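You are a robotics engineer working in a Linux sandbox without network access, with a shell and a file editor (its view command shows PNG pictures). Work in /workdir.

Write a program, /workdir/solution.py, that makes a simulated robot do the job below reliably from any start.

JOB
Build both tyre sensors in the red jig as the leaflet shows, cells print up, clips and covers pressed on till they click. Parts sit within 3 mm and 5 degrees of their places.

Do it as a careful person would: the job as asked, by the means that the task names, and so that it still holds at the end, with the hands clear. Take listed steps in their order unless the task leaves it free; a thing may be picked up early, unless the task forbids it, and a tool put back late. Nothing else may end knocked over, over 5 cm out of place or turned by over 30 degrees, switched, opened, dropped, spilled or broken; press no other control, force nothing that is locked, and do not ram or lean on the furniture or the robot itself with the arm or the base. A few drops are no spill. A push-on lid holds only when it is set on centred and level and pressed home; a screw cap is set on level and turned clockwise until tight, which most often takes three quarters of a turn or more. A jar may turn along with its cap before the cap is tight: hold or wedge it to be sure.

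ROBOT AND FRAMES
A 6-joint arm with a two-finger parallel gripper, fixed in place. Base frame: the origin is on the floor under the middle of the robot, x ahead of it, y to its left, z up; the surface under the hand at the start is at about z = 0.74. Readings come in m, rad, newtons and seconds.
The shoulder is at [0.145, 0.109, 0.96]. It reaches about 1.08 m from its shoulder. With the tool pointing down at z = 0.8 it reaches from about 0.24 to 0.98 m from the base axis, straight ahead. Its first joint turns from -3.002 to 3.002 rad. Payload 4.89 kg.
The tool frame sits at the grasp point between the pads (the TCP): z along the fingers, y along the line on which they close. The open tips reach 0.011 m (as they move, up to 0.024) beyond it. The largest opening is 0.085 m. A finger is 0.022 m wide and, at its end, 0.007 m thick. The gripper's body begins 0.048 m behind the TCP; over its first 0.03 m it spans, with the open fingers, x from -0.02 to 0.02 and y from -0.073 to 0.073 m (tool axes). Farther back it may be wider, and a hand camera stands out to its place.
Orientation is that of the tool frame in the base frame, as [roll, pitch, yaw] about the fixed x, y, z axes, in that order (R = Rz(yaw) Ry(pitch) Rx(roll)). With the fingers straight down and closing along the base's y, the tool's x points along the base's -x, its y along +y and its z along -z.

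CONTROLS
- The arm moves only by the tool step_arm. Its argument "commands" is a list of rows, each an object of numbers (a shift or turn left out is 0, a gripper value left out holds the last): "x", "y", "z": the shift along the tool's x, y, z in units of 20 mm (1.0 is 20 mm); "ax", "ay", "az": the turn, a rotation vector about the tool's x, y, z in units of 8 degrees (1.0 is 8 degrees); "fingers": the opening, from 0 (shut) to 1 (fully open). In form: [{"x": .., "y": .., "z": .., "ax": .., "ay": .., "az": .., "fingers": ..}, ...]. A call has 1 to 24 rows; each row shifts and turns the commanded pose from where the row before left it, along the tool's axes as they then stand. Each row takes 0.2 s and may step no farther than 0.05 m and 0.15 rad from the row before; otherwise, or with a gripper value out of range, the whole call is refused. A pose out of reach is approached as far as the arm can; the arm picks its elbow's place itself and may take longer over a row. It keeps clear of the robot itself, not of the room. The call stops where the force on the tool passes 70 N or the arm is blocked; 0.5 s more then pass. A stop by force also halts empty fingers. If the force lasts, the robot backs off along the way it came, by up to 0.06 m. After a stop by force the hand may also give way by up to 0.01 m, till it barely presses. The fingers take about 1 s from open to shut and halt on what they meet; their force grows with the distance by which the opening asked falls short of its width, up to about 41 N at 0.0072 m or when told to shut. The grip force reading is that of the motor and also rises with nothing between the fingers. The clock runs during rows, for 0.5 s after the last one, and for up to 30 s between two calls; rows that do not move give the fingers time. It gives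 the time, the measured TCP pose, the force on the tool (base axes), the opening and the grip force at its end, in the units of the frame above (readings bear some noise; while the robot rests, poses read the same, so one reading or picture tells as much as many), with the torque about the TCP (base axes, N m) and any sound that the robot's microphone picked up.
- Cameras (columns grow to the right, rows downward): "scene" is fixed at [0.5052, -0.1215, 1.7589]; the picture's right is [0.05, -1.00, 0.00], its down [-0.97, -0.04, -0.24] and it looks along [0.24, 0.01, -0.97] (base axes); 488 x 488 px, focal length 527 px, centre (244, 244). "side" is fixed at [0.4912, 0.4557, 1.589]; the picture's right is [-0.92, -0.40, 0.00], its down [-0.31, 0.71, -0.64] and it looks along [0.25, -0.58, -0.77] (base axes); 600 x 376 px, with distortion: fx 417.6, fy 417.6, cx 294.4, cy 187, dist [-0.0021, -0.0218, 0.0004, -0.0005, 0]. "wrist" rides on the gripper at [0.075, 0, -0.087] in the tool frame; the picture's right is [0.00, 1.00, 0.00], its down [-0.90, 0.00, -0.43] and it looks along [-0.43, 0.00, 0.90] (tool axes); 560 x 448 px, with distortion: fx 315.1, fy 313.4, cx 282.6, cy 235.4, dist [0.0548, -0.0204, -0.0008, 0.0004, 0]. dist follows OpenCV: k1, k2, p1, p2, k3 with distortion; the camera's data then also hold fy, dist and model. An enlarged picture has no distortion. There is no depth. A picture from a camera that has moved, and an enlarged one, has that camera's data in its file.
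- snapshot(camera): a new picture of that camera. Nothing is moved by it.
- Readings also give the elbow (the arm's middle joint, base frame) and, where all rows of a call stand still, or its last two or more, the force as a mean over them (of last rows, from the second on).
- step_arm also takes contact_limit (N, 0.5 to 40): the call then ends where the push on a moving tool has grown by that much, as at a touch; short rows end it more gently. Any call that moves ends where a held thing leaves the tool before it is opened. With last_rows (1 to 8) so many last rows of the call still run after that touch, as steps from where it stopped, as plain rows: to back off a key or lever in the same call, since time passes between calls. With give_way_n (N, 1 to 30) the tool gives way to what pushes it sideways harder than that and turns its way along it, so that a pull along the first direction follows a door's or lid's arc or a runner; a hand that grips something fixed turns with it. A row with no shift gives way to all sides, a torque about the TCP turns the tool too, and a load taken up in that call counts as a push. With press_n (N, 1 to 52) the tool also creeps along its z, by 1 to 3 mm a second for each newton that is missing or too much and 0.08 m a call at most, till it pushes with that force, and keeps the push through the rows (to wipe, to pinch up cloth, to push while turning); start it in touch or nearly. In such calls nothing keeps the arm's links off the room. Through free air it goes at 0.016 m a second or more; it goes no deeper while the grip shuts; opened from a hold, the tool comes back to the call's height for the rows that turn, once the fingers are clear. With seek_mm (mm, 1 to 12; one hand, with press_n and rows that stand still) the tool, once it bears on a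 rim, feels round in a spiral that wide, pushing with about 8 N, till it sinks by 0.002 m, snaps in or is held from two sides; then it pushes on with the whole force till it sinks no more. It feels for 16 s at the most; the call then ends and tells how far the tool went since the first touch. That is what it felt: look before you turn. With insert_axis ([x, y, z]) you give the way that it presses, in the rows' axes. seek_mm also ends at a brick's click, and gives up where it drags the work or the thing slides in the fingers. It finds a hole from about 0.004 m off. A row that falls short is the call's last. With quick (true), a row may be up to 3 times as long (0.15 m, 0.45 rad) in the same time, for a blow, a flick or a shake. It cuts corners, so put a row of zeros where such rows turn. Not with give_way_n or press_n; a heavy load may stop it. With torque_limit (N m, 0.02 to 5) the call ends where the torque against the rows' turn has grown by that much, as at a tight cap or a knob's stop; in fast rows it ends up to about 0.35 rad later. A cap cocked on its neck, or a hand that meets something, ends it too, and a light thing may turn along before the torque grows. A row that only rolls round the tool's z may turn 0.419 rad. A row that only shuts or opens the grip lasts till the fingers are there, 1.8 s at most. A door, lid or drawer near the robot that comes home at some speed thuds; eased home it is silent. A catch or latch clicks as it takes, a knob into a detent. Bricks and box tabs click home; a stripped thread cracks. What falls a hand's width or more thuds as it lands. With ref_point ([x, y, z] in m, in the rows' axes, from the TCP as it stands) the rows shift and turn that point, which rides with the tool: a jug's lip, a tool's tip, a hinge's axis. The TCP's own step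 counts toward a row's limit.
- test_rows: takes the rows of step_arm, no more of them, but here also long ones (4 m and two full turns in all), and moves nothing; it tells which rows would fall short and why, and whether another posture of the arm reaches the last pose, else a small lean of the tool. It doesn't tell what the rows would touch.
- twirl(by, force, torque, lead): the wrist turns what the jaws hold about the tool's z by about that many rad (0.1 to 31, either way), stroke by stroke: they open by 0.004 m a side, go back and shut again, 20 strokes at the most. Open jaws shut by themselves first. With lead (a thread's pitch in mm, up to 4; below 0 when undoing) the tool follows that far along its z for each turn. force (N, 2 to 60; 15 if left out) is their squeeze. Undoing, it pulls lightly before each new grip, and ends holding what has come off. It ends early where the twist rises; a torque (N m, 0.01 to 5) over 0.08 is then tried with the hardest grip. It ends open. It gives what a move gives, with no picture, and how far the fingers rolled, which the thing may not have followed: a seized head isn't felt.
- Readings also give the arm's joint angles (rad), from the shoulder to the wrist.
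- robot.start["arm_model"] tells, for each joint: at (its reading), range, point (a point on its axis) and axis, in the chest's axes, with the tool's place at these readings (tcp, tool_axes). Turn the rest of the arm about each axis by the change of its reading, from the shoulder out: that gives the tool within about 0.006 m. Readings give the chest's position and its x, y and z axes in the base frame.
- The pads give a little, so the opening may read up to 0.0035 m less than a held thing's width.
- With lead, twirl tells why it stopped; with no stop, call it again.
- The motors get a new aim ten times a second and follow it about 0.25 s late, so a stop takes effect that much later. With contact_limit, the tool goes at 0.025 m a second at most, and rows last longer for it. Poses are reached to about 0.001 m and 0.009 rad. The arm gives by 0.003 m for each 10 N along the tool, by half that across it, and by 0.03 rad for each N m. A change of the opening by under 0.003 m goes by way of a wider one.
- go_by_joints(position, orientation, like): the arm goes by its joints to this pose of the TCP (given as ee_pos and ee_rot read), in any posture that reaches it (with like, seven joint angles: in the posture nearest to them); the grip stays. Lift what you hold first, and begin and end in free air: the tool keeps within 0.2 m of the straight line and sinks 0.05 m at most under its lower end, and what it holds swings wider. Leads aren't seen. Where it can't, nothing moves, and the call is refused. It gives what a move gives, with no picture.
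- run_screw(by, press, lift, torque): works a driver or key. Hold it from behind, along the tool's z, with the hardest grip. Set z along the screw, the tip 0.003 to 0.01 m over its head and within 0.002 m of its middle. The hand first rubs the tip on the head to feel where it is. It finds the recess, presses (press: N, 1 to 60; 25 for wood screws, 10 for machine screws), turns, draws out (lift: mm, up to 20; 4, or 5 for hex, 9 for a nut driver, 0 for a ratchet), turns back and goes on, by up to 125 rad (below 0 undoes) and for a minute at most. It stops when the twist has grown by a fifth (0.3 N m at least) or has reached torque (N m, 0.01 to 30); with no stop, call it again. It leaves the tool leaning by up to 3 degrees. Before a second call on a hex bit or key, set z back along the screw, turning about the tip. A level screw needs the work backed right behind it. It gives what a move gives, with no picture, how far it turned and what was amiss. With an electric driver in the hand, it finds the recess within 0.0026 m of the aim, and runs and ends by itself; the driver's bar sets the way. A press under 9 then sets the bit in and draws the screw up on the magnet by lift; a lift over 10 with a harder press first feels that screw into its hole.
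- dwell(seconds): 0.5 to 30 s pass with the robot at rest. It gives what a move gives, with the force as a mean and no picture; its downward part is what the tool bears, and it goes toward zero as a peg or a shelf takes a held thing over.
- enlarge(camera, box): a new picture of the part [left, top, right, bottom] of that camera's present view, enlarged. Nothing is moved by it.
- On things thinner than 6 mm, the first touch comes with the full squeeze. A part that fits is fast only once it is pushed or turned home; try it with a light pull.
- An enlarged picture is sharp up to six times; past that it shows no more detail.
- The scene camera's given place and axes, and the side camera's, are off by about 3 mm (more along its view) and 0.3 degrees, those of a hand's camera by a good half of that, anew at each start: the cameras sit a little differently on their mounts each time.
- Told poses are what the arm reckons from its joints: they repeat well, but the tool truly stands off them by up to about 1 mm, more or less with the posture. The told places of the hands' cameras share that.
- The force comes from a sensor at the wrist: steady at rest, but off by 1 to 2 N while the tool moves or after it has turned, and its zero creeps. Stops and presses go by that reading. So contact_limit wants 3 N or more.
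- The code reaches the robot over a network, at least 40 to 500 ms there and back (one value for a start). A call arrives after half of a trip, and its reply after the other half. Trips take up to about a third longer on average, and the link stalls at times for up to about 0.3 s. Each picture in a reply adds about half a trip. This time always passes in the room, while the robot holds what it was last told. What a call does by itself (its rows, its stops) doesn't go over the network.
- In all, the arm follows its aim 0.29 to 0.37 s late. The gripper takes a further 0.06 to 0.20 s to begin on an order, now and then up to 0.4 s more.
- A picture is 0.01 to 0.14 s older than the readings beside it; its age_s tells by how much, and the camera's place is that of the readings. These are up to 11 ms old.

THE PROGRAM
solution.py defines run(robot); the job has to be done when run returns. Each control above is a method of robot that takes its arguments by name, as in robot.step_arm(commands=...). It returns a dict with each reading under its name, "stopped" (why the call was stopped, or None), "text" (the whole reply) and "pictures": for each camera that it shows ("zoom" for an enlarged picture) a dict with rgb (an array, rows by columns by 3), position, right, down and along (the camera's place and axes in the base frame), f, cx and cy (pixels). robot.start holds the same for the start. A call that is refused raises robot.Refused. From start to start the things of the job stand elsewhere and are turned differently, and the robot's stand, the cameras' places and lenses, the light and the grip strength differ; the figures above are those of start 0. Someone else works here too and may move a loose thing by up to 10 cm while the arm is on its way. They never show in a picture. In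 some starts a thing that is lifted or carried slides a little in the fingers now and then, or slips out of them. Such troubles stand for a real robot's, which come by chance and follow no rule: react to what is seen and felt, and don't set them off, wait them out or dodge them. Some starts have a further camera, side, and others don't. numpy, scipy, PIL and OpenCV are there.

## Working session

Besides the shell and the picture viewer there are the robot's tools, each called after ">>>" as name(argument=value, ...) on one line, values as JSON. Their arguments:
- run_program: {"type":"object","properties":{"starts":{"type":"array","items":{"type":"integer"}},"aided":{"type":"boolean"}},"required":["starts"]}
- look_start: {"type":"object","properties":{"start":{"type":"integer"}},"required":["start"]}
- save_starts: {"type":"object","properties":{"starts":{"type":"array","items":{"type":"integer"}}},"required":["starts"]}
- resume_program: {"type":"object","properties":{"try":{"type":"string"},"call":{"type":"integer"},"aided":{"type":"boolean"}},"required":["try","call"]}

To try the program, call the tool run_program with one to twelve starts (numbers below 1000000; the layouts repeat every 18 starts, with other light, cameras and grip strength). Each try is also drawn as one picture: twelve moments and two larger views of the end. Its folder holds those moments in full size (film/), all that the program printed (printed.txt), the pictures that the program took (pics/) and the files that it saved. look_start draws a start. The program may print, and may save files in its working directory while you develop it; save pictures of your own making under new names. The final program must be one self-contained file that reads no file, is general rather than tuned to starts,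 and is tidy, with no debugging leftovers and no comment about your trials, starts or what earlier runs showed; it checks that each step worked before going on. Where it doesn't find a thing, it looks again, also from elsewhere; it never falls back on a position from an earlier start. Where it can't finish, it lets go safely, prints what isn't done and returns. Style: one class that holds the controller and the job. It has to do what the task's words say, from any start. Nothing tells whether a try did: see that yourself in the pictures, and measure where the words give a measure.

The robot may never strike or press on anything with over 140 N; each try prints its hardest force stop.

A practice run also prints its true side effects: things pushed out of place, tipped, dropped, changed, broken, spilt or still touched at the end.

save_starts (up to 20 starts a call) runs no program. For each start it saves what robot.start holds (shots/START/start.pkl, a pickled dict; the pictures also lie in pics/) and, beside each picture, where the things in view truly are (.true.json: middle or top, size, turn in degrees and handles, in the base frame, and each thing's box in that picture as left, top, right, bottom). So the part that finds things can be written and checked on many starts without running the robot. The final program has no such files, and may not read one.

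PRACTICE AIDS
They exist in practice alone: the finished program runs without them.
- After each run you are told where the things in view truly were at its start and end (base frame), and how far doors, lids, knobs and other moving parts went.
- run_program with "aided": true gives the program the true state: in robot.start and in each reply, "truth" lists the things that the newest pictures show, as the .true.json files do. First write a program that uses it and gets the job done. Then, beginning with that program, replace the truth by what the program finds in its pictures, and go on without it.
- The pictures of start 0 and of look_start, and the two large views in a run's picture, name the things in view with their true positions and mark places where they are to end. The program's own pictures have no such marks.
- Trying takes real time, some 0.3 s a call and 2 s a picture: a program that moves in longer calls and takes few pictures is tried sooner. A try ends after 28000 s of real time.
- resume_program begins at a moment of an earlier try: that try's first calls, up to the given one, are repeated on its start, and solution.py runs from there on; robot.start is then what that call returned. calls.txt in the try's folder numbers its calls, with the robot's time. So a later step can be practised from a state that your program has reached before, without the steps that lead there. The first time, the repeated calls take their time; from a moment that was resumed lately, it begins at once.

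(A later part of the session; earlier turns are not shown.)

```bash
cd /workdir && sed -n 1,420p main.py
```

```text
"""Builds two tyre sensors in the red jig, in the order of the leaflet.

The fixed cameras find the things on the bench. The hand's camera measures each part before it is
gripped, in the fingers and in its place, by fitting the edges of a model of it to the picture.
Poses are 4 x 4 matrices in metres; the models are written in millimetres.
"""
from collections import Counter
from functools import lru_cache
from itertools import product
from types import SimpleNamespace as Record

import cv2
import numpy as np
from numpy.linalg import inv
from scipy.optimize import least_squares
from scipy.spatial.transform import Rotation

MM = 1e-3
DEG = np.pi / 180
EYE = np.eye(4)


# ---------------------------------------------------------------- poses

def frame(position=(0, 0, 0), rotation=np.eye(3)):
    pose = np.eye(4)
    pose[:3, :3], pose[:3, 3] = rotation, position
    return pose


def turn(axes, degrees):
    return frame(rotation=Rotation.from_euler(axes, degrees, degrees=True).as_matrix())


def shift(x=0, y=0, z=0):
    return frame(np.array([x, y, z]) * MM)


def about(point, rotvec):
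    """The turn by a rotation vector about a point."""
    return frame(point, Rotation.from_rotvec(rotvec).as_matrix()) @ frame(-point)


def apply(pose, points):
    return np.asarray(points) @ pose[:3, :3].T + pose[:3, 3]


def unit(vectors):
    return vectors / np.maximum(np.linalg.norm(vectors, axis=-1, keepdims=True), 1e-12)


def difference(a, b):
    """Shift and rotation vector that lead from pose a to pose b, in the axes of a."""
    step = inv(a) @ b
    return step[:3, 3], Rotation.from_matrix(step[:3, :3]).as_rotvec()


def level(pose):
    """The pose with its tilt taken out."""
    return frame(pose[:3, 3]) @ turn("z", np.arctan2(pose[1, 0], pose[0, 0]) / DEG)


def slant(up):
    """Degrees by which a direction is off the vertical, given its upward part."""
    return np.arccos(np.clip(up, -1, 1)) / DEG


def span(reach, step):
    count = int(round(reach / step))
    return np.arange(-count, count + 1) * step


def grid(xs, ys, zs=(0,)):
    return np.array(list(product(xs, ys, zs)), float) * MM


# ---------------------------------------------------------------- shapes

def outline(points, z):
    return np.c_[np.array(points, float), np.full(len(points), z)] * MM


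def ring(length, width, z, radius=0, x=0, y=0):
    """A rectangle with rounded corners."""
    points = []
    for quarter, (sx, sy) in enumerate(((1, 1), (-1, 1), (-1, -1), (1, -1))):
        for angle in (quarter + np.linspace(0, 1, 7 if radius else 1)) * np.pi / 2:
            points.append((x + sx * (length / 2 - radius) + radius * np.cos(angle),
                           y + sy * (width / 2 - radius) + radius * np.sin(angle)))
    return outline(points, z)


def circle(diameter, z, x=0, y=0, count=32):
    angles = np.arange(count) * 2 * np.pi / count
    return outline(np.c_[x + diameter / 2 * np.cos(angles), y + diameter / 2 * np.sin(angles)], z)


def loft(*rings, pose=EYE, hollow=False, spacing=1.0):
    """A convex solid through a stack of rings: its edges, the faces beside them and its planes."""
    def flat(*arrays):
        return np.concatenate([array.reshape(-1, 3) for array in arrays])

    corners = apply(pose, np.array(rings))
    onward = np.roll(corners, -1, 1)
    sides = unit(np.cross(onward[:-1] - corners[:-1], corners[1:] - corners[:-1]))
    top = np.tile(pose[:3, 2], (1, corners.shape[1], 1))
    faces = np.concatenate([-top, sides, top])
    normals = flat(sides, top[0, 0], -top[0, 0])
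    levels = (normals * flat(corners[:-1], corners[-1, 0], corners[0, 0])).sum(1)
    return Record(start=flat(corners, corners[:-1]), end=flat(onward, corners[1:]),
                  left=flat(faces[:-1], sides), right=flat(faces[1:], np.roll(sides, 1, 1)),
                  planes=np.c_[normals, levels], hollow=hollow, spacing=spacing)


def box(length, width, bottom, top, x=0, y=0, radius=0, **options):
    return loft(ring(length, width, bottom, radius, x, y), ring(length, width, top, radius, x, y), **options)


def mark(line):
    """A closed line that shows on an upward face."""
    up = np.tile([0.0, 0.0, 1.0], (len(line), 1))
    return Record(start=line, end=np.roll(line, -1, 0), left=up, right=0 * up, planes=None, spacing=1.0)


def shape(*pieces, fineness=1.0):
    """Points along the edges of some pieces, with their solids."""
    start, end, left, right = (np.concatenate([getattr(piece, name) for piece in pieces])
                               for name in ("start", "end", "left", "right"))
    spacing = np.concatenate([np.full(len(piece.start), piece.spacing) for piece in pieces]) * MM / fineness
    counts = np.maximum(1, np.round(np.linalg.norm(end - start, axis=1) / spacing)).astype(int)
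    edge = np.repeat(np.arange(len(start)), counts)
    along = np.concatenate([(np.arange(count) + 0.5) / count for count in counts])[:, None]
    solids = [piece for piece in pieces if piece.planes is not None]
    low, high = start.min(0), start.max(0)
    return Record(points=start[edge] + along * (end - start)[edge], tangents=unit(end - start)[edge],
                  left=left[edge], right=right[edge], solids=[piece.planes for piece in solids],
                  screens=[piece.planes for piece in solids if not piece.hollow], corners=start,
                  low=low, high=high, middle=(low + high) / 2, radius=np.linalg.norm(high - low) / 2)


def moved(solids, pose):
    return [np.c_[planes[:, :3] @ pose[:3, :3].T, planes[:, 3] + planes[:, :3] @ pose[:3, :3].T @ pose[:3, 3]]
            for planes in solids]


def combined(members):
    """One shape out of several (shape, pose) pairs."""
    def turned(name):
        return np.concatenate([getattr(form, name) @ pose[:3, :3].T for form, pose in members])

    return Record(points=np.concatenate([apply(pose, form.points) for form, pose in members]),
                  tangents=turned("tangents"), left=turned("left"), right=turned("right"),
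                  screens=[planes for form, pose in members for planes in moved(form.screens, pose)],
                  middle=apply(members[-1][1], members[-1][0].middle))


def hidden(points, eye, solids, grow):
    """Which points lie behind one of the solids, seen from the eye."""
    result = np.zeros(len(points), bool)
    for planes in solids:
        here = points @ planes[:, :3].T - planes[:, 3] - grow
        there = planes[:, :3] @ eye - planes[:, 3] - grow
        cut = here / np.where(here == there, 1, here - there)
        enters = np.where(here > 0, np.where(there > 0, 2, cut), 0).max(1)
        leaves = np.where((here <= 0) & (there > 0), cut, 1).min(1)
        result |= enters < leaves
    return result


def gap(first, first_pose, second, second_pose, enough=5 * MM):
    """The room between two shapes, up to `enough`; below zero where they overlap."""
    for a, b, pose in ((first, second, inv(second_pose) @ first_pose), (second, first, inv(first_pose) @ second_pose)):
        points = apply(pose, a.points)
        points = points[((points > b.low - enough) & (points < b.high + enough)).all(1)]
        for planes in b.solids if len(points) else ():
            enough = min(enough, (points @ planes[:, :3].T - planes[:, 3]).max(1).min())
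        if enough < 0:
            break
    return enough


# ---------------------------------------------------------------- the hand

FULL_OPENING = 85.0
DOWN = turn("y", 180)


def tip(opening):
    """How far the finger tips stand beyond the TCP at an opening (both in mm)."""
    return np.sqrt(57.15 ** 2 - (opening / 2 - 5.6) ** 2) - 32.5


@lru_cache(maxsize=None)
def hand(opening):
    """Fingers, gripper, camera and wrist in the tool frame, at an opening in mm."""
    end, inner = tip(opening), opening / 2
    pieces = [box(44, 146, -80, -45, spacing=12), loft(circle(95, -290, count=12), circle(95, -80, count=12), spacing=20),
              box(50, 50, -125, -72, x=75, spacing=10)]
    for side in (1, -1):
        pieces += [box(22, 7.2, end - 38, end, y=side * (inner + 3.6), spacing=1.5),
                   loft(ring(15, 14, end - 38, y=side * (inner + 14)), ring(14.4, 4.8, end - 5.3, y=side * (inner + 9.4)), spacing=2.5),
                   loft(ring(36, 70, -45, y=side * 38), ring(28, 22, end - 36, y=side * (inner + 11)), spacing=6)]
    return shape(*pieces)


# ---------------------------------------------------------------- the things on the bench

def site(width, xs, zs, pose=EYE, offsets=(0, 4, -4, 7.5, -7.5), cost=0.0):
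    """Two parallel faces of a part, `width` apart along the y of `pose`, on which the pads can close."""
    cells = (np.arange(12) + 0.5) / 12
    patch = grid(xs[0] + cells * (xs[1] - xs[0]), [0], zs[0] + cells * (zs[1] - zs[0]))
    return Record(width=width, patch=patch, area=(xs[1] - xs[0]) * (zs[1] - zs[0]), pose=pose, offsets=offsets, cost=cost)


def tilts(axis, *angles):
    return [turn(axis, angle) for angle in angles]


def grounded(form, rotations):
    """Poses of a shape, turned in some ways, with its middle over the origin and its lowest point at zero."""
    return [frame([*-apply(rotation, form.middle)[:2], -apply(rotation, form.corners)[:, 2].min()]) @ rotation
            for rotation in rotations]


def kind(form, tone, lying=(EYE,), **more):
    """A kind of thing; `lying` gives the ways in which it can rest, the usual one first."""
    return Record(shape=form, tone=tone, rests=grounded(form, lying), **more)


def part(form, tone, lying, tipping, sites, seat, twins=(EYE,), drop=0.0, lead=3.0, clicks=False, watch=(0, 0, 0)):
    """A part of the sensor.

    tipping: tilts from which it tips into its usual rest; seat: its pose in the shell; twins: turns that
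    leave it as it is; drop: mm it may be let go above its seat; lead: mm above its seat at which it first
    meets something; clicks: whether it snaps in; watch: towards the side of it that the hand's camera
    sees best, longer the more that matters.
    """
    return kind(form, tone, lying, tipping=grounded(form, tipping), sites=sites, seat=seat, twins=twins, drop=drop,
                lead=lead, clicks=clicks, watch=np.array(watch))


def locator(nest, heading, offset, inner, length):
    rings = [ring(length, depth, z, x=offset, y=inner + 6.15 - depth / 2) for depth, z in ((6.15, 0), (6.15, 1.8), (4.65, 4))]
    return loft(*rings, pose=nest @ turn("z", heading), spacing=2)


JIG_HEIGHT = 12.0
NESTS = (shift(-56, 0, JIG_HEIGHT), shift(56, 0, JIG_HEIGHT))
LOCATORS = ((90, 0, 38.4, 14.1), (-90, 0, 38.4, 14.1), (180, 0, 17.4, 14.1), (0, 11.5, 17.4, 6.15), (0, -11.5, 17.4, 6.15))
BOARD_OUTLINE = ((14.95, -7), (14.95, 7), (9.5, 12.25), (-14.95, 12.25), (-14.95, -12.25), (9.5, -12.25))
ACROSS = turn("z", 90)

KINDS = {
    "jig": kind(shape(box(241.4, 92.6, 0, JIG_HEIGHT - 0.3, y=5, spacing=10),
                      *(locator(nest, *place) for nest in NESTS for place in LOCATORS)), "red"),
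    "stand": kind(shape(box(150, 84, 0, 12, spacing=3),
                        *(loft(circle(16, 12, x, y, 12), circle(16, 20, x, y, 12), spacing=8)
                          for x in (-52, -4) for y in (-21, 21)),
                        mark(ring(4, 9.5, 12, x=54, y=21)), mark(ring(4, 9.5, 12, x=54, y=-21))), "wood"),
    "leaflet": kind(shape(loft(ring(150, 424, 0, x=75), ring(3, 424, 265, x=148.5), spacing=8)), "white"),
    "shell": part(
        shape(box(76.05, 34.05, 0, 5.05, radius=13, spacing=1.5), box(72.1, 30.1, 5.05, 8, radius=11, hollow=True, spacing=1.5),
              mark(ring(68.25, 26.3, 8, 9.15)), mark(circle(15.9, 5.1, -21)), mark(ring(3.9, 9.5, 5.05, x=-4)),
              mark(ring(12.9, 4.4, 7.7, x=-5.05, y=10.85)), mark(ring(12.9, 4.4, 7.7, x=-5.05, y=-10.85)),
              box(14.5, 8.7, 0.3, 11.8, y=23.35),
              loft(circle(8.3, 3, count=16), circle(8.3, 37.2, count=16), pose=shift(0, 27.2, 7.6) @ turn("x", -71.1), spacing=2)),
        "grey", tilts("x", 0, 168.5), tilts("x", -55, -30, 30, 55),
        [site(15, (-4.5, 4.5), (1, 12), shift(y=23.5) @ ACROSS, offsets=(0, 3, -3, 6, -6)),
         site(34, (8, 25), (0, 5), offsets=(4, -4, 10.5, -10.5), cost=1.5),
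         site(34, (-25, -8), (0, 5), offsets=(4, -4, 10.5, -10.5), cost=1.5),
         site(76, (-4, 4), (0, 5), ACROSS, cost=1.5)],
        seat=EYE, drop=0.5, lead=4.0, watch=(0, -3, 0)),
    "board": part(
        shape(loft(outline(BOARD_OUTLINE, 0), outline(BOARD_OUTLINE, 1.57)), box(13.77, 13.74, 1.57, 8.55, x=-1),
              mark(ring(4.08, 4.15, 1.57, x=-12.4, y=6)), mark(ring(4.08, 4.15, 1.57, x=-12.4, y=-6)),
              mark(circle(2.5, 8.55, 2, 3, 12)), fineness=1.3),
        "green", tilts("x", 0, 180, 95, -95) + tilts("y", 95, -95), tilts("x", -60, -35, 35, 60) + tilts("y", -62, -35, 35, 62),
        [site(14, (-8, 6), (1.6, 8.5)), site(14, (-7, 7), (3, 8.5), shift(-1) @ ACROSS, cost=1.0),
         site(24.6, (-15, 9), (0, 1.6), cost=3.0)],
        seat=shift(17.3, 0, 5), drop=0.5),
    "cell": part(
        shape(loft(circle(22.6, 0), circle(24.5, 0.8), circle(24.5, 4.5), circle(23.85, 5)), fineness=2),
        "grey", tilts("y", 0, 90), tilts("x", -68, -40, 40, 68), [site(24.5, (-1, 1), (0, 4.6), offsets=(0, 7, -7))],
        seat=shift(-21, 0, 5), twins=tilts("z", *range(0, 360, 30)), drop=2.6),
    "clip": part(
        shape(box(6.96, 15.85, 0, 7.93), box(15.42, 5.95, 5.06, 5.72, x=-11.21),
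              loft(ring(2.2, 7.8, -3.9), ring(3.45, 9.05, -3.1), ring(3.45, 9.05, 0)), fineness=2),
        "orange", tilts("y", -25, 90, 180) + tilts("x", 90, -90), tilts("y", -75, -50, -10),
        [site(16, (-3.5, 3.5), (0, 8)), site(7, (-8, 8), (0, 8), ACROSS, cost=3.0)],
        seat=shift(-4, 0, 5), lead=4.0, clicks=True, watch=(-0.5, 0, 0)),
    "cover": part(
        shape(box(75.7, 33.8, 0, 10.95, radius=12.8)),
        "black", tilts("x", 0, 90, -90), tilts("x", -50, -25, 25, 50),
        [site(76, (-4, 4), (0, 11), ACROSS), site(34, (-25, 25), (0, 11), offsets=(0, 20.5, -20.5), cost=2.5)],
        seat=shift(0, 0, 5), lead=3.5, clicks=True, watch=(0, -0.5, 0)),
}
PARTS = ("shell", "board", "cell", "clip", "cover")
STEPS = [("shell", 0), ("shell", 1)] + [(name, nest) for nest in (0, 1) for name in ("board", "cell", "clip", "cover")]

# Bounds on log(R/G), log(B/G) and log(G), taken against the bench mat nearby.
TONES = {
    "mat": ((-0.1, -0.1, -0.7), (0.1, 0.1, 0.5)),
    "red": ((0.8, -0.22, -1.4), (1.6, 0.2, 0)),
    "wood": ((0.33, -0.42, -0.6), (0.7, -0.1, 0.5)),
    "white": ((0.15, 0.02, 0.25), (0.4, 0.3, 2)),
    "grey": ((0.16, 0.04, -0.5), (0.4, 0.3, 1.2)),
    "black": ((0.1, 0, -3), (0.45, 0.35, -0.55)),
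    "green": ((-2, -1, -2), (-0.16, -0.1, 0.2)),
    "orange": ((0.72, -2.5, -1.6), (2.5, -0.33, 0.7)),
}
# Height (mm), and least and greatest area (mm²), of the patch of its tone that shows a part.
BLOB_SIZES = {"clip": (7, 25, 500), "board": (20, 25, 1300), "cover": (9, 600, 4500), "shell": (6, 1000, 5000),
              "cell": (22, 200, 800)}


def middle_of(thing):
    return apply(thing.pose, KINDS[thing.name].shape.middle)


def askew(name, pose):
    """Degrees by which a pose is tilted from the usual rest."""
    return slant(pose[2, :3] @ KINDS[name].rests[0][2, :3])


@lru_cache(maxsize=None)
def grips(name):
    """All ways to hold a part: tool poses in its frame, with the cost of a small or one-sided hold."""
    found = []
    for face in KINDS[name].sites:
        centre = face.patch.mean(0)
        for lean, offset, depth in product([-5, 5, *range(-169, 183, 13)], face.offsets, (1.4, 1.8, 2.6, 3, 3.6, 4.4, 5.5, 7, 9)):
            leaning = frame(centre) @ turn("y", lean)
            x, _, z = apply(inv(leaning), face.patch).T / MM
            between = np.abs(x - offset) < 11
            if not between.any():
                continue
            top = z[between].max() + 0.3
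            area = face.area * (between & (z > top - depth)).mean()
            if area < 2 or top - depth < z.min() - 2.5 or (depth < 2 and 5 < abs(lean) < 175):
                continue
            cost = face.cost - 1.5 * np.log(area) + 0.06 * abs(offset) + 6 * (depth < 2 or area < 4)
            for side in (0, 180):
                pose = face.pose @ leaning @ shift(offset, 0, top - depth) @ turn("z", side) @ DOWN @ shift(z=-tip(face.width))
                found.append(Record(pose=pose, width=face.width, cost=cost))
    return found


NO_FIT = Record(pose=None, quality=0.0, found=0.0, share=0.0)


class Trouble(Exception):
    """A step did not go as planned."""


class SensorBuilder:
    """The controller and the job."""

    BENCH_GUESS = 0.74
    TRAVEL_HEIGHT = 52 * MM
    MAX_LEAN = 66.0
    IN_SIGHT = 0.6
    POOR_FIT, FAIR_FIT, SURE_FIT, CLEAR_FIT = 0.38, 0.56, 0.74, 0.84
    TRIES = 12

    def __init__(self, robot):
        self.robot = robot
        start = robot.start
        self.clicks = 0
        self.read(start)
        self.fingers = FULL_OPENING
        self.read_arm_model(start)
        self.fixed_cameras = [name for name in ("scene", "side") if name in start["pictures"]]
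        self.corrections = {name: EYE for name in start["pictures"]}
        self.cameras = {name: self.view_of(name, picture) for name, picture in start["pictures"].items()}
        self.mat_tones = {name: self.mat_tone(view) for name, view in self.cameras.items()}
        self.mount = inv(self.tool) @ self.cameras["wrist"].pose
        self.bench = self.BENCH_GUESS
        self.bench_outline = None
        self.things = []
        self.jig = None
        self.held = None
        self.built = {}
        self.hints = []
        self.examined = []
        self.empty_places = []
        self.failed_grasps = []
        self.calibrated = False

    # ------------------------------------------------------------ the arm's geometry

    def read_arm_model(self, start):
        model = start["arm_model"]
        chest = frame(start["chest position"], np.array(start["chest axes"]).T)
        self.real_joints = np.linalg.norm(model["axis"], axis=1) > 0.5
        self.arm = Record(
            axes=unit(np.array(model["axis"])[self.real_joints] @ chest[:3, :3].T),
            points=apply(chest, np.array(model["point"])[self.real_joints]),
            at=np.array(model["at"])[self.real_joints], range=np.array(model["range"])[self.real_joints],
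            tool=chest @ frame(model["tcp"], np.array(model["tool_axes"]).T))

    def forward(self, joints):
        """Tool poses, joint axes and joint places for rows of joint angles."""
        pose = np.tile(EYE, (len(joints), 1, 1))
        axes, places = [], []
        for axis, point, angle in zip(self.arm.axes, self.arm.points, (joints - self.arm.at).T):
            axes.append(pose[:, :3, :3] @ axis)
            places.append(pose[:, :3, :3] @ point + pose[:, :3, 3])
            step = np.tile(EYE, (len(joints), 1, 1))
            step[:, :3, :3] = Rotation.from_rotvec(angle[:, None] * axis).as_matrix()
            step[:, :3, 3] = point - step[:, :3, :3] @ point
            pose = pose @ step
        return pose @ self.arm.tool, np.stack(axes, 1), np.stack(places, 1)

    def solve(self, poses, margin=0.25):
        """Joint angles for tool poses in the arm's usual posture, and which of them it reaches."""
        poses = np.array(poses)
        base = self.arm.points[0]

        def heading(vectors):
            return np.arctan2(vectors[..., 1], vectors[..., 0])
```

```bash
cd /workdir && sed -n 420,820p main.py
```

```text
            return np.arctan2(vectors[..., 1], vectors[..., 0])

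        swing = heading(poses[:, :3, 3] - base) - heading(self.arm.tool[:3, 3] - base)
        joints = np.tile(self.arm.at, (len(poses), 1))
        joints[:, 0] += swing
        joints[:, 5] += swing - heading(poses[:, :3, 1]) + heading(self.arm.tool[:3, 1])
        for _ in range(24):
            tool, axes, places = self.forward(joints)
            rotation = Rotation.from_matrix(poses[:, :3, :3] @ tool[:, :3, :3].transpose(0, 2, 1)).as_rotvec()
            error = np.c_[poses[:, :3, 3] - tool[:, :3, 3], rotation]
            slopes = np.concatenate([np.cross(axes, tool[:, None, :3, 3] - places), axes], 2)
            step = np.linalg.solve(slopes @ slopes.transpose(0, 2, 1) + 1e-4 * np.eye(6), slopes @ error[..., None])[..., 0]
            joints += step / np.maximum(1, np.abs(step).max(1, keepdims=True) / 0.35)
            joints[:, 2] = np.maximum(joints[:, 2], 0.1)
        joints[:, 5] = (joints[:, 5] + np.pi) % (2 * np.pi) - np.pi
        inside = ((joints > self.arm.range[:, 0] + 0.08) & (joints < self.arm.range[:, 1] - 0.08)).all(1)
        return joints, inside & (joints[:, 2] > margin) & (np.abs(error).max(1) < 1e-3)

    # ------------------------------------------------------------ moving

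    def read(self, reply):
        self.reply = reply
        self.tool = frame(reply["ee_pos"], Rotation.from_euler("xyz", reply["ee_rot"]).as_matrix())
        self.opening = reply["opening"] / MM
        self.clicks += any(line.startswith("heard") and ("snap" in line or "click" in line)
                           for line in reply["text"].splitlines())

    def send(self, rows, **options):
        """Runs up to 24 rows; tells whether the call was stopped. Notices a part that is gone."""
        self.read(self.robot.step_arm(commands=rows, **options))
        stopped = bool(self.reply["stopped"])
        if self.held and self.opening < self.held.width - 4.5:
            thing = self.held.thing
            thing.pose, self.held = self.tool @ self.held.pose, None
            self.lose(thing)
            raise Trouble(f"the {thing.name} left the fingers")
        return stopped

    def follow(self, poses, step=40 * MM, rest=0, **options):
        """Moves through tool poses in straight lines; tells whether the arm was stopped on the way."""
        rows, last = [], self.tool
        for pose in poses:
            way, rotvec = difference(last, pose)
            count = int(max(1, np.ceil(np.linalg.norm(way) / step - 1e-6), np.ceil(np.linalg.norm(rotvec) / 0.14)))
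            for index in range(count):
                stride = Rotation.from_rotvec(rotvec * index / count).inv().apply(way / count)
                values = np.r_[stride / 0.02, rotvec / count / (8 * DEG)]
                rows.append(dict(zip(("x", "y", "z", "ax", "ay", "az"), map(float, values))))
            last = pose
        rows += [{"z": 0.0}] * rest
        return any(self.send(rows[first:first + 24], **options) for first in range(0, len(rows), 24))

    def go(self, *poses, step=40 * MM):
        """Moves in free air."""
        if self.follow(poses, step, rest=1):
            raise Trouble(f"the arm was stopped: {self.reply['stopped']}")

    def settle(self, goal, point):
        """Brings a point that rides with the tool as near to its goal as the arm's smallest steps allow."""
        for enough in (0.38, 0.45, 0.5, 0.55):
            if np.linalg.norm(difference(self.tool, goal)[1]) > 0.6 * DEG:
                self.go(shift(z=2) @ goal, goal)
            error = apply(goal, point) - apply(self.tool, point)
            if np.abs(error[:2]).max() < enough * MM:
                break
            self.go(shift(z=2) @ frame(error) @ self.tool, frame(error) @ self.tool)

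    def sink(self, height, force=4.0):
        """Moves gently straight down to a height; tells whether the tool met something first."""
        return self.follow([frame([0, 0, height - self.tool[2, 3]]) @ self.tool], 2.5 * MM, contact_limit=force)

    def downward(self):
        return [float(value) for value in -self.tool[2, :3]]

    def press(self, force, **options):
        """Pushes straight down with a force and eases off again."""
        self.send([{"z": 0.0}] * 10, press_n=force, insert_axis=self.downward(), **options)
        self.send([{"z": 0.0}] * 8, press_n=1.5, insert_axis=self.downward())

    def set_fingers(self, opening):
        opening = float(np.clip(opening, 0, FULL_OPENING))
        if opening != self.fingers:
            self.fingers = opening
            self.send([{"fingers": opening / FULL_OPENING}, {"z": 0.0}])

    def moving_shapes(self):
        """The hand and what it holds, in the tool frame."""
        shapes = [(hand(round(self.held.width if self.held else self.fingers, 1)), EYE)]
        if self.held:
            shapes.append((KINDS[self.held.thing.name].shape, self.held.pose))
        return shapes

    def raised(self, pose):
        """The pose, lifted until hand and part pass over everything that lies on the bench."""
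        lowest = min(apply(pose @ place, form.corners)[:, 2].min() for form, place in self.moving_shapes())
        return frame([0, 0, max(0.0, self.bench + self.TRAVEL_HEIGHT - lowest)]) @ pose

    def room(self, form, pose, things, enough=5 * MM):
        """The room between a shape and some things."""
        for thing in things:
            enough = gap(form, pose, KINDS[thing.name].shape, thing.pose, enough)
            if enough < 0:
                break
        return enough

    def route(self, start, goal):
        """Poses from start to goal that are in reach, keep the wrist in its range and clear the leaflet."""
        ends, _ = self.solve([start, goal])
        tall = self.named("leaflet")
        a, b = start[:3, 3], goal[:3, 3]
        inward = unit(np.r_[(self.arm.points[0] - (a + b) / 2)[:2], 0])
        spin = np.linalg.norm(difference(start, goal)[1]) if abs(ends[1, 5] - ends[0, 5]) < 2 else abs(ends[1, 5] - ends[0, 5])
        for detour in (0, 0.05, 0.1, 0.16, 0.24):
            count = int(max((np.linalg.norm(b - a) + 2 * detour) / 0.035, spin / 0.125)) + 1
            share = np.arange(1, count + 1)[:, None] / count
            poses = self.forward(ends[0] + share * (ends[1] - ends[0]))[0]
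            poses[:, :3, 3] = a + share * (b - a) + detour * np.sin(np.pi * share) * inward
            poses = [self.raised(pose) for pose in poses[:-1]] + [goal]
            clear = all(self.room(form, pose @ place, tall, 0.02) > 0.008
                        for pose in poses[:-1] for form, place in self.moving_shapes())
            if clear and self.solve(poses, margin=0.15)[1].all():
                return poses
        raise Trouble("no free way")

    def rise(self):
        high = self.raised(self.tool)
        if high[2, 3] > self.tool[2, 3] + MM:
            self.follow([shift(z=5) @ self.tool, high] if high[2, 3] > self.tool[2, 3] + 8 * MM else [high], step=15 * MM)

    def travel(self, goal):
        """Goes up, and over to the travelling height above a pose."""
        self.rise()
        self.go(*self.route(self.tool, self.raised(goal)))

    # ------------------------------------------------------------ pictures

    def view_of(self, camera, picture):
        axes = np.array([picture["right"], picture["down"], picture["along"]], float).T
        told = frame(picture["position"], Rotation.from_matrix(axes).as_matrix())
        rgb = np.asarray(picture["rgb"])
        return Record(camera=camera, rgb=rgb, told=told, pose=told @ self.corrections[camera], f=float(picture["f"]),
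                      centre=np.array([picture["cx"], picture["cy"]], float), size=np.array(rgb.shape[1::-1]),
                      soft=cv2.GaussianBlur(np.sqrt(rgb.astype(np.float32) / 255), (0, 0), 0.9), edges=None, masks=None, screens=[])

    @staticmethod
    def project(view, points):
        local = apply(inv(view.pose), points)
        return view.centre + view.f * local[..., :2] / np.maximum(local[..., 2:], 1e-3)

    @staticmethod
    def on_level(view, pixels, z):
        """Where the rays through some pixels meet a level plane."""
        pixels = np.asarray(pixels, float)
        rays = np.concatenate([(pixels - view.centre) / view.f, np.ones_like(pixels[..., :1])], -1) @ view.pose[:3, :3].T
        return view.pose[:3, 3] + rays * (z - view.pose[2, 3]) / np.minimum(rays[..., 2:], -0.05)

    def camera_now(self, camera):
        """The whole view of a camera, placed as it now stands."""
        whole = self.cameras[camera]
        whole.pose = (self.tool @ self.mount if camera == "wrist" else whole.told) @ self.corrections[camera]
        return whole

    def look(self, camera, points=None, margin=0.0):
        """An enlarged picture of some points with a margin round them, or of the whole view."""
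        whole = self.camera_now(camera)
        middle, half = whole.size / 2, whole.size / 2
        if points is not None:
            pixels = self.project(whole, points)
            extra = margin * whole.f / np.linalg.norm(np.mean(points, 0) - whole.pose[:3, 3])
            low, high = pixels.min(0) - extra, pixels.max(0) + extra
            half = whole.size / 2 * np.clip(((high - low) / whole.size).max(), 1 / 6, 1)
            middle = np.clip((low + high) / 2, half, whole.size - half)
        corners = [int(round(value)) for value in np.r_[middle - half, middle + half]]
        view = self.view_of(camera, self.robot.enlarge(camera=camera, box=corners)["pictures"]["zoom"])
        if camera == "wrist":
            self.tool = view.told @ inv(self.mount)
        view.screens = moved(hand(round(self.opening + 0.5 * bool(self.held))).solids[3:], self.tool)
        return view

    def screens(self, view, subject, *ignored):
        """The solids that may hide a point from a view."""
        solids = list(view.screens)
        for thing in self.things:
            form = KINDS[thing.name].shape
            pose = self.tool @ self.held.pose if self.held and thing is self.held.thing else thing.pose
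            near = np.linalg.norm(apply(pose, form.middle) - subject) < form.radius + 0.07
            if near and thing.name in PARTS and not any(thing is other for other in ignored):
                solids += moved(form.screens, pose)
        return solids

    # ------------------------------------------------------------ fitting shapes to pictures

    def seen_edges(self, view, form, pose, screens, most=None):
        """The edge points of a shape that a view should show, their pixels, the normals there and their share."""
        eye = apply(inv(pose), view.pose[:3, 3])
        rays = unit(eye - form.points)
        left, right = (rays * form.left).sum(1), (rays * form.right).sum(1)
        sharp = (form.left * form.right).sum(1) < 0.9
        index = np.flatnonzero((np.maximum(left, right) > 0.02) & (sharp | (left * right < 0)))
        if most and len(index) > most:
            index = index[np.linspace(0, len(index) - 1, most).astype(int)]
        index = index[~hidden(form.points[index], eye, form.screens, -0.05 * MM)]
        points = apply(pose, form.points[index])
        pixels = self.project(view, points)
        shown = ((pixels > 4) & (pixels < view.size - 5)).all(1) & ~hidden(points, view.pose[:3, 3], screens, 0.4 * MM)
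        along = unit(self.project(view, points + 0.1 * MM * form.tangents[index] @ pose[:3, :3].T) - pixels)
        return points[shown], pixels[shown], (along[:, ::-1] * [-1, 1])[shown], shown.sum() / max(1, len(shown))

    @staticmethod
    def edge_maps(view):
        """The thin edges of a picture, by strength, sorted into eight directions."""
        if view.edges is None:
            soft = cv2.GaussianBlur(view.soft, (0, 0), 0.8)
            dx, dy = (cv2.Sobel(soft, cv2.CV_32F, *order) / 8 for order in ((1, 0), (0, 1)))
            xx, yy, xy = (dx * dx).sum(2), (dy * dy).sum(2), (dx * dy).sum(2)
            strength = np.sqrt((xx + yy + np.hypot(xx - yy, 2 * xy)) / 2)
            angle = np.arctan2(2 * xy, xx - yy) / 2
            v, u = np.indices(strength.shape, np.float32)
            ahead, behind = (cv2.remap(strength, u + way * np.cos(angle), v + way * np.sin(angle), cv2.INTER_LINEAR)
                             for way in (1.0, -1.0))
            view.grain = max(float(np.percentile(strength, 40)), 1e-3)
            thin = (strength >= np.maximum(ahead, behind)) * np.clip((strength / view.grain - 2) / 4, 0, 1)
            view.edges = [(thin * np.clip(1 + (np.cos(2 * angle - k * np.pi / 4) - 0.9) / 0.25, 0, 1)).astype(np.float32)
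                          for k in range(8)]
        return view.edges

    def search(self, view, form, starts, offsets, tolerance, screens, keep=4):
        """Tries each start pose at each offset; gives the best poses whose edges lie on those of the picture."""
        reach = tolerance * view.f / np.linalg.norm(starts[0][:3, 3] - view.pose[:3, 3])
        spread = cv2.getStructuringElement(cv2.MORPH_ELLIPSE, (2 * max(1, round(reach * 0.8)) + 1,) * 2)
        maps = np.array([cv2.GaussianBlur(cv2.dilate(edges, spread), (0, 0), max(0.7, reach * 0.5))
                         for edges in self.edge_maps(view)])
        results = []
        for start in starts:
            points, _, normals, share = self.seen_edges(view, form, start, screens, most=220)
            if len(points) < 15:
                continue
            direction = np.round(np.arctan2(normals[:, 1], normals[:, 0]) / (np.pi / 8)).astype(int) % 8
            pixels = np.clip(self.project(view, points + offsets[:, None]) + 0.5, 0, view.size - 1).astype(int)
            scores = maps[direction, pixels[..., 1], pixels[..., 0]].mean(1) * min(1, share / self.IN_SIGHT)
            for _ in range(keep if len(starts) < keep else 1):
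                peak = offsets[scores.argmax()]
                results.append((scores.max(), frame(peak) @ start))
                scores[np.linalg.norm(offsets - peak, axis=1) < 6 * tolerance] = 0
        best = []
        for _, pose in sorted(results, key=lambda result: -result[0]):
            if all(np.abs(apply(pose, form.points[::20]) - apply(other, form.points[::20])).max() > 4 * tolerance
                   for other in best):
                best.append(pose)
                if len(best) == keep:
                    break
        return best

    def measure_edges(self, view, form, pose, screens, reach):
        """For each edge point: how far off the picture's edge is (m), how clear it is, and which way; or None."""
        points, pixels, normals, share = self.seen_edges(view, form, pose, screens)
        if len(points) < 10:
            return None
        self.edge_maps(view)
        local = apply(inv(view.pose), points)
        pixel = local[:, 2] / view.f
        width = max(reach / np.median(pixel), 2.5)
        steps = span(np.ceil(width) + 1.5, 0.5)
        profile = 0
        for aside in span(3, 1.5):
            spots = (pixels + aside * normals[:, ::-1] * [-1, 1])[:, None] + steps[:, None] * normals[:, None]
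            profile = profile + cv2.remap(view.soft, spots.astype(np.float32), None, cv2.INTER_LINEAR,
                                          borderMode=cv2.BORDER_REPLICATE) / 5
        slope = np.linalg.norm(profile[:, 2:] - profile[:, :-2], axis=2)
        before, here, after = slope[:, :-2], slope[:, 1:-1], slope[:, 2:]
        clarity = np.clip((here / view.grain - 2) / 4, 0, 1) * ((here > after) & (here >= before))
        best = (clarity * here ** 0.3 * np.exp(-0.5 * (steps[2:-2] / width) ** 2 * 2)).argmax(1)
        before, here, after, clarity = (values[np.arange(len(best)), best] for values in (before, here, after, clarity))
        offset = steps[2:-2][best] + np.clip(0.25 * (before - after) / np.minimum(before - 2 * here + after, -1e-9), -0.5, 0.5)
        across = np.c_[normals, -(normals * local[:, :2]).sum(1) / local[:, 2]] @ view.pose[:3, :3].T
        return Record(points=points, offset=offset * pixel, clarity=clarity, across=across, pixel=np.median(pixel), share=share)

    @staticmethod
    def weigh(edges, reach):
        """Neighbouring edge points err alike, so all of them count as only thirty measurements."""
        noise = max(0.2 * MM, 1.2 * edges.pixel)
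        return edges.clarity / (1 + (edges.offset / max(0.4 * reach, edges.pixel)) ** 2) / noise ** 2 * 30 / len(edges.offset)

    def refine(self, view, form, pose, slack, screens, axes=EYE, prior=None):
        """Fits a pose to the edges of a picture; gives it with the share and the count of its edge points that were found.

        slack: how far it may be off the prior pose along and about the given axes (mm, degrees).
        """
        prior = pose if prior is None else prior
        stiffness = 1 / (np.array(slack) * np.repeat([MM, DEG], 3)) ** 2
        rotation = axes[:3, :3]
        for reach in np.array([1.0, 0.7, 0.5, 0.35, 0.25, 0.2, 0.2]) * MM:
            centre = apply(pose, form.middle)
            edges = self.measure_edges(view, form, pose, screens, reach)
            if edges is None:
                return Record(pose=pose, quality=0.0, found=0.0, share=0.0)
            slopes = np.c_[edges.across @ rotation, np.cross(edges.points - centre, edges.across) @ rotation]
            strayed = np.r_[(centre - apply(prior, form.middle)) @ rotation,
                            Rotation.from_matrix(pose[:3, :3] @ prior[:3, :3].T).as_rotvec() @ rotation]
            weighted = slopes.T * self.weigh(edges, reach)
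            step = np.linalg.solve(weighted @ slopes + np.diag(stiffness), weighted @ edges.offset - stiffness * strayed)
            pose = frame(rotation @ step[:3]) @ about(centre, rotation @ step[3:]) @ pose
        found = np.minimum(1, 2 * edges.clarity) * (np.abs(edges.offset) < max(0.25 * MM, edges.pixel))
        return Record(pose=pose, quality=float(found.mean()), found=float(found.sum()), share=edges.share)

    def fit_near(self, view, form, pose, reach, spin, slack, screens):
        """Fits a thing that stands within `reach` mm and `spin` degrees of a pose."""
        for step in (1.5, 0.5) if reach > 4 else (0.5,):
            centre = apply(pose, form.middle)
            angle = step * MM / np.linalg.norm(form.points - form.middle, axis=1).max() / DEG
            starts = [about(centre, [0, 0, value * DEG]) @ pose for value in span(spin, angle)]
            offsets = grid(span(reach, step), span(reach, step))
            pose = (self.search(view, form, starts, offsets, 0.7 * step * MM, screens, keep=1) or [pose])[0]
            reach, spin = 1.5 * step, min(spin, 1.5 * angle)
        return self.refine(view, form, pose, slack, screens)

    def support(self, point):
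        """The height on which a thing at this place would rest."""
        heights = np.linspace(0, 30, 61) * MM
        column = np.c_[np.tile(point[:2], (len(heights), 1)), self.bench + heights]
        filled = np.zeros(len(heights), bool)
        for thing in self.named("jig", "stand") + list(self.built.values()):
            local = apply(inv(thing.pose), column)
            for planes in KINDS[thing.name].shape.screens:
                filled |= (local @ planes[:, :3].T <= planes[:, 3] + 0.35 * MM).all(1)
        return self.bench + heights[filled].max(initial=0)

    def sighted(self, view, point, rise):
        """Where the line of sight through a point first comes within `rise` of something to rest on."""
        spots = self.on_level(view, self.project(view, point), self.bench + rise + np.arange(30, -1, -1)[:, None] * MM)
        spot = next(spot for spot in spots if self.support(spot) > spot[2] - rise - 0.9 * MM)
        return self.on_level(view, self.project(view, point), self.support(spot) + rise)

    def identify(self, view, name, point, reach, ignored=None):
        """Finds how a thing lies, given its place within `reach` mm."""
        what = KINDS[name]
        form = what.shape
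        screens = self.screens(view, point, ignored)
        height = self.support(point) if name in PARTS else self.bench
        step = float(np.clip(form.radius / MM / 16, 1.0, 3.0))
        angle = step * 1.3 * MM / form.radius / DEG
        offsets = grid(span(reach, step), span(reach, step))
        others = [thing for thing in self.things if thing is not ignored]
        closely = name in PARTS and view.camera == "wrist"
        fits, seeds = [], []
        for rest in what.rests:
            usual = rest is what.rests[0]
            round_one, on_edge = name == "cell" and usual, name == "cell" and not usual
            starts = [frame([*point[:2], height]) @ turn("z", heading) @ rest
                      for heading in ([0] if round_one else np.arange(0, 360, angle))]
            found = []
            for pose in self.search(view, form, starts, offsets, 0.8 * step * MM, screens, keep=6 if round_one else 3):
                if name in PARTS:
                    middle = apply(pose, form.middle)
                    pose = frame(self.sighted(view, middle, middle[2] - height) - middle) @ pose
                fit = self.fit_near(view, form, pose, min(4, 1.2 * step), 0 if round_one else angle,
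                                    (5, 5, 0.5, 0.5, 0.5, 5), screens)
                found.append(self.discounted(fit, 0 if usual else 0.2 if on_edge else 0.03))
            fits += found
            seeds += sorted(found, key=self.merit, reverse=True)[:3 if usual else 0 if on_edge else 1]
            if usual and any(fit.quality > self.SURE_FIT for fit in found):
                break
        if closely and max(fits, key=self.merit, default=NO_FIT).quality < self.CLEAR_FIT:
            fits += [self.fit_askew(view, form, fit.pose, screens, others) for fit in seeds]
        return max((fit for fit in fits if fit is not NO_FIT and (not closely or self.could_rest(form, fit.pose, others))),
                   key=self.merit, default=NO_FIT)

    def could_rest(self, form, pose, others):
        """Whether a part at a pose would neither float nor lie deep inside something."""
        gaps = [gap(form, pose, KINDS[other.name].shape, other.pose) for other in others]
        return -0.18 * form.radius < min([apply(pose, form.corners)[:, 2].min() - self.bench] + gaps) < 4 * MM

    def discounted(self, fit, doubt):
        """Lowers the quality of a fit by a doubt, and where only a small piece of the thing is in sight."""
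        fit.quality = (fit.quality - doubt) * min(1, fit.share / self.IN_SIGHT)
        return fit

    @staticmethod
    def merit(fit):
        """Of two fits that are about as good, the one that explains more edges is the better."""
        return fit.quality * fit.found ** 0.25

    def fit_askew(self, view, form, pose, screens, others):
        """Fits a part that may lie tilted or on top of something, given a level pose that looks like it."""
        best = NO_FIT
        for tilt, spin, rises, step in ((36, 12, (-8, 0, 8), 12), (8, 4, (-3, 0, 3), 4), (4, 2, (-1.5, 0, 1.5), 2)):
            centre = apply(pose, form.middle)
            ray = (view.pose[:3, 3] - centre) / (view.pose[2, 3] - centre[2])
            starts = [frame(ray * rise * MM) @ about(centre, np.array(angles) * DEG) @ pose
                      for rise in rises for angles in product(span(tilt, step), span(tilt, step), span(spin, step))]
            starts = [start for start in starts if apply(start, form.corners)[:, 2].min() > self.bench - 5 * MM]
            offsets = grid(span(step / 3, step / 12), span(step / 3, step / 12))
            for found in self.search(view, form, starts, offsets, step / 10 * MM, screens) if starts else ():
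                fit = self.refine(view, form, found, (5, 5, 5, 10, 10, 10), screens)
                if self.could_rest(form, fit.pose, others):
                    best = max(best, self.discounted(fit, 0.06), key=self.merit)
            if best.quality < self.POOR_FIT / 2:
                break
            pose = best.pose
        return best if best.quality > self.SURE_FIT - 0.06 else NO_FIT
```

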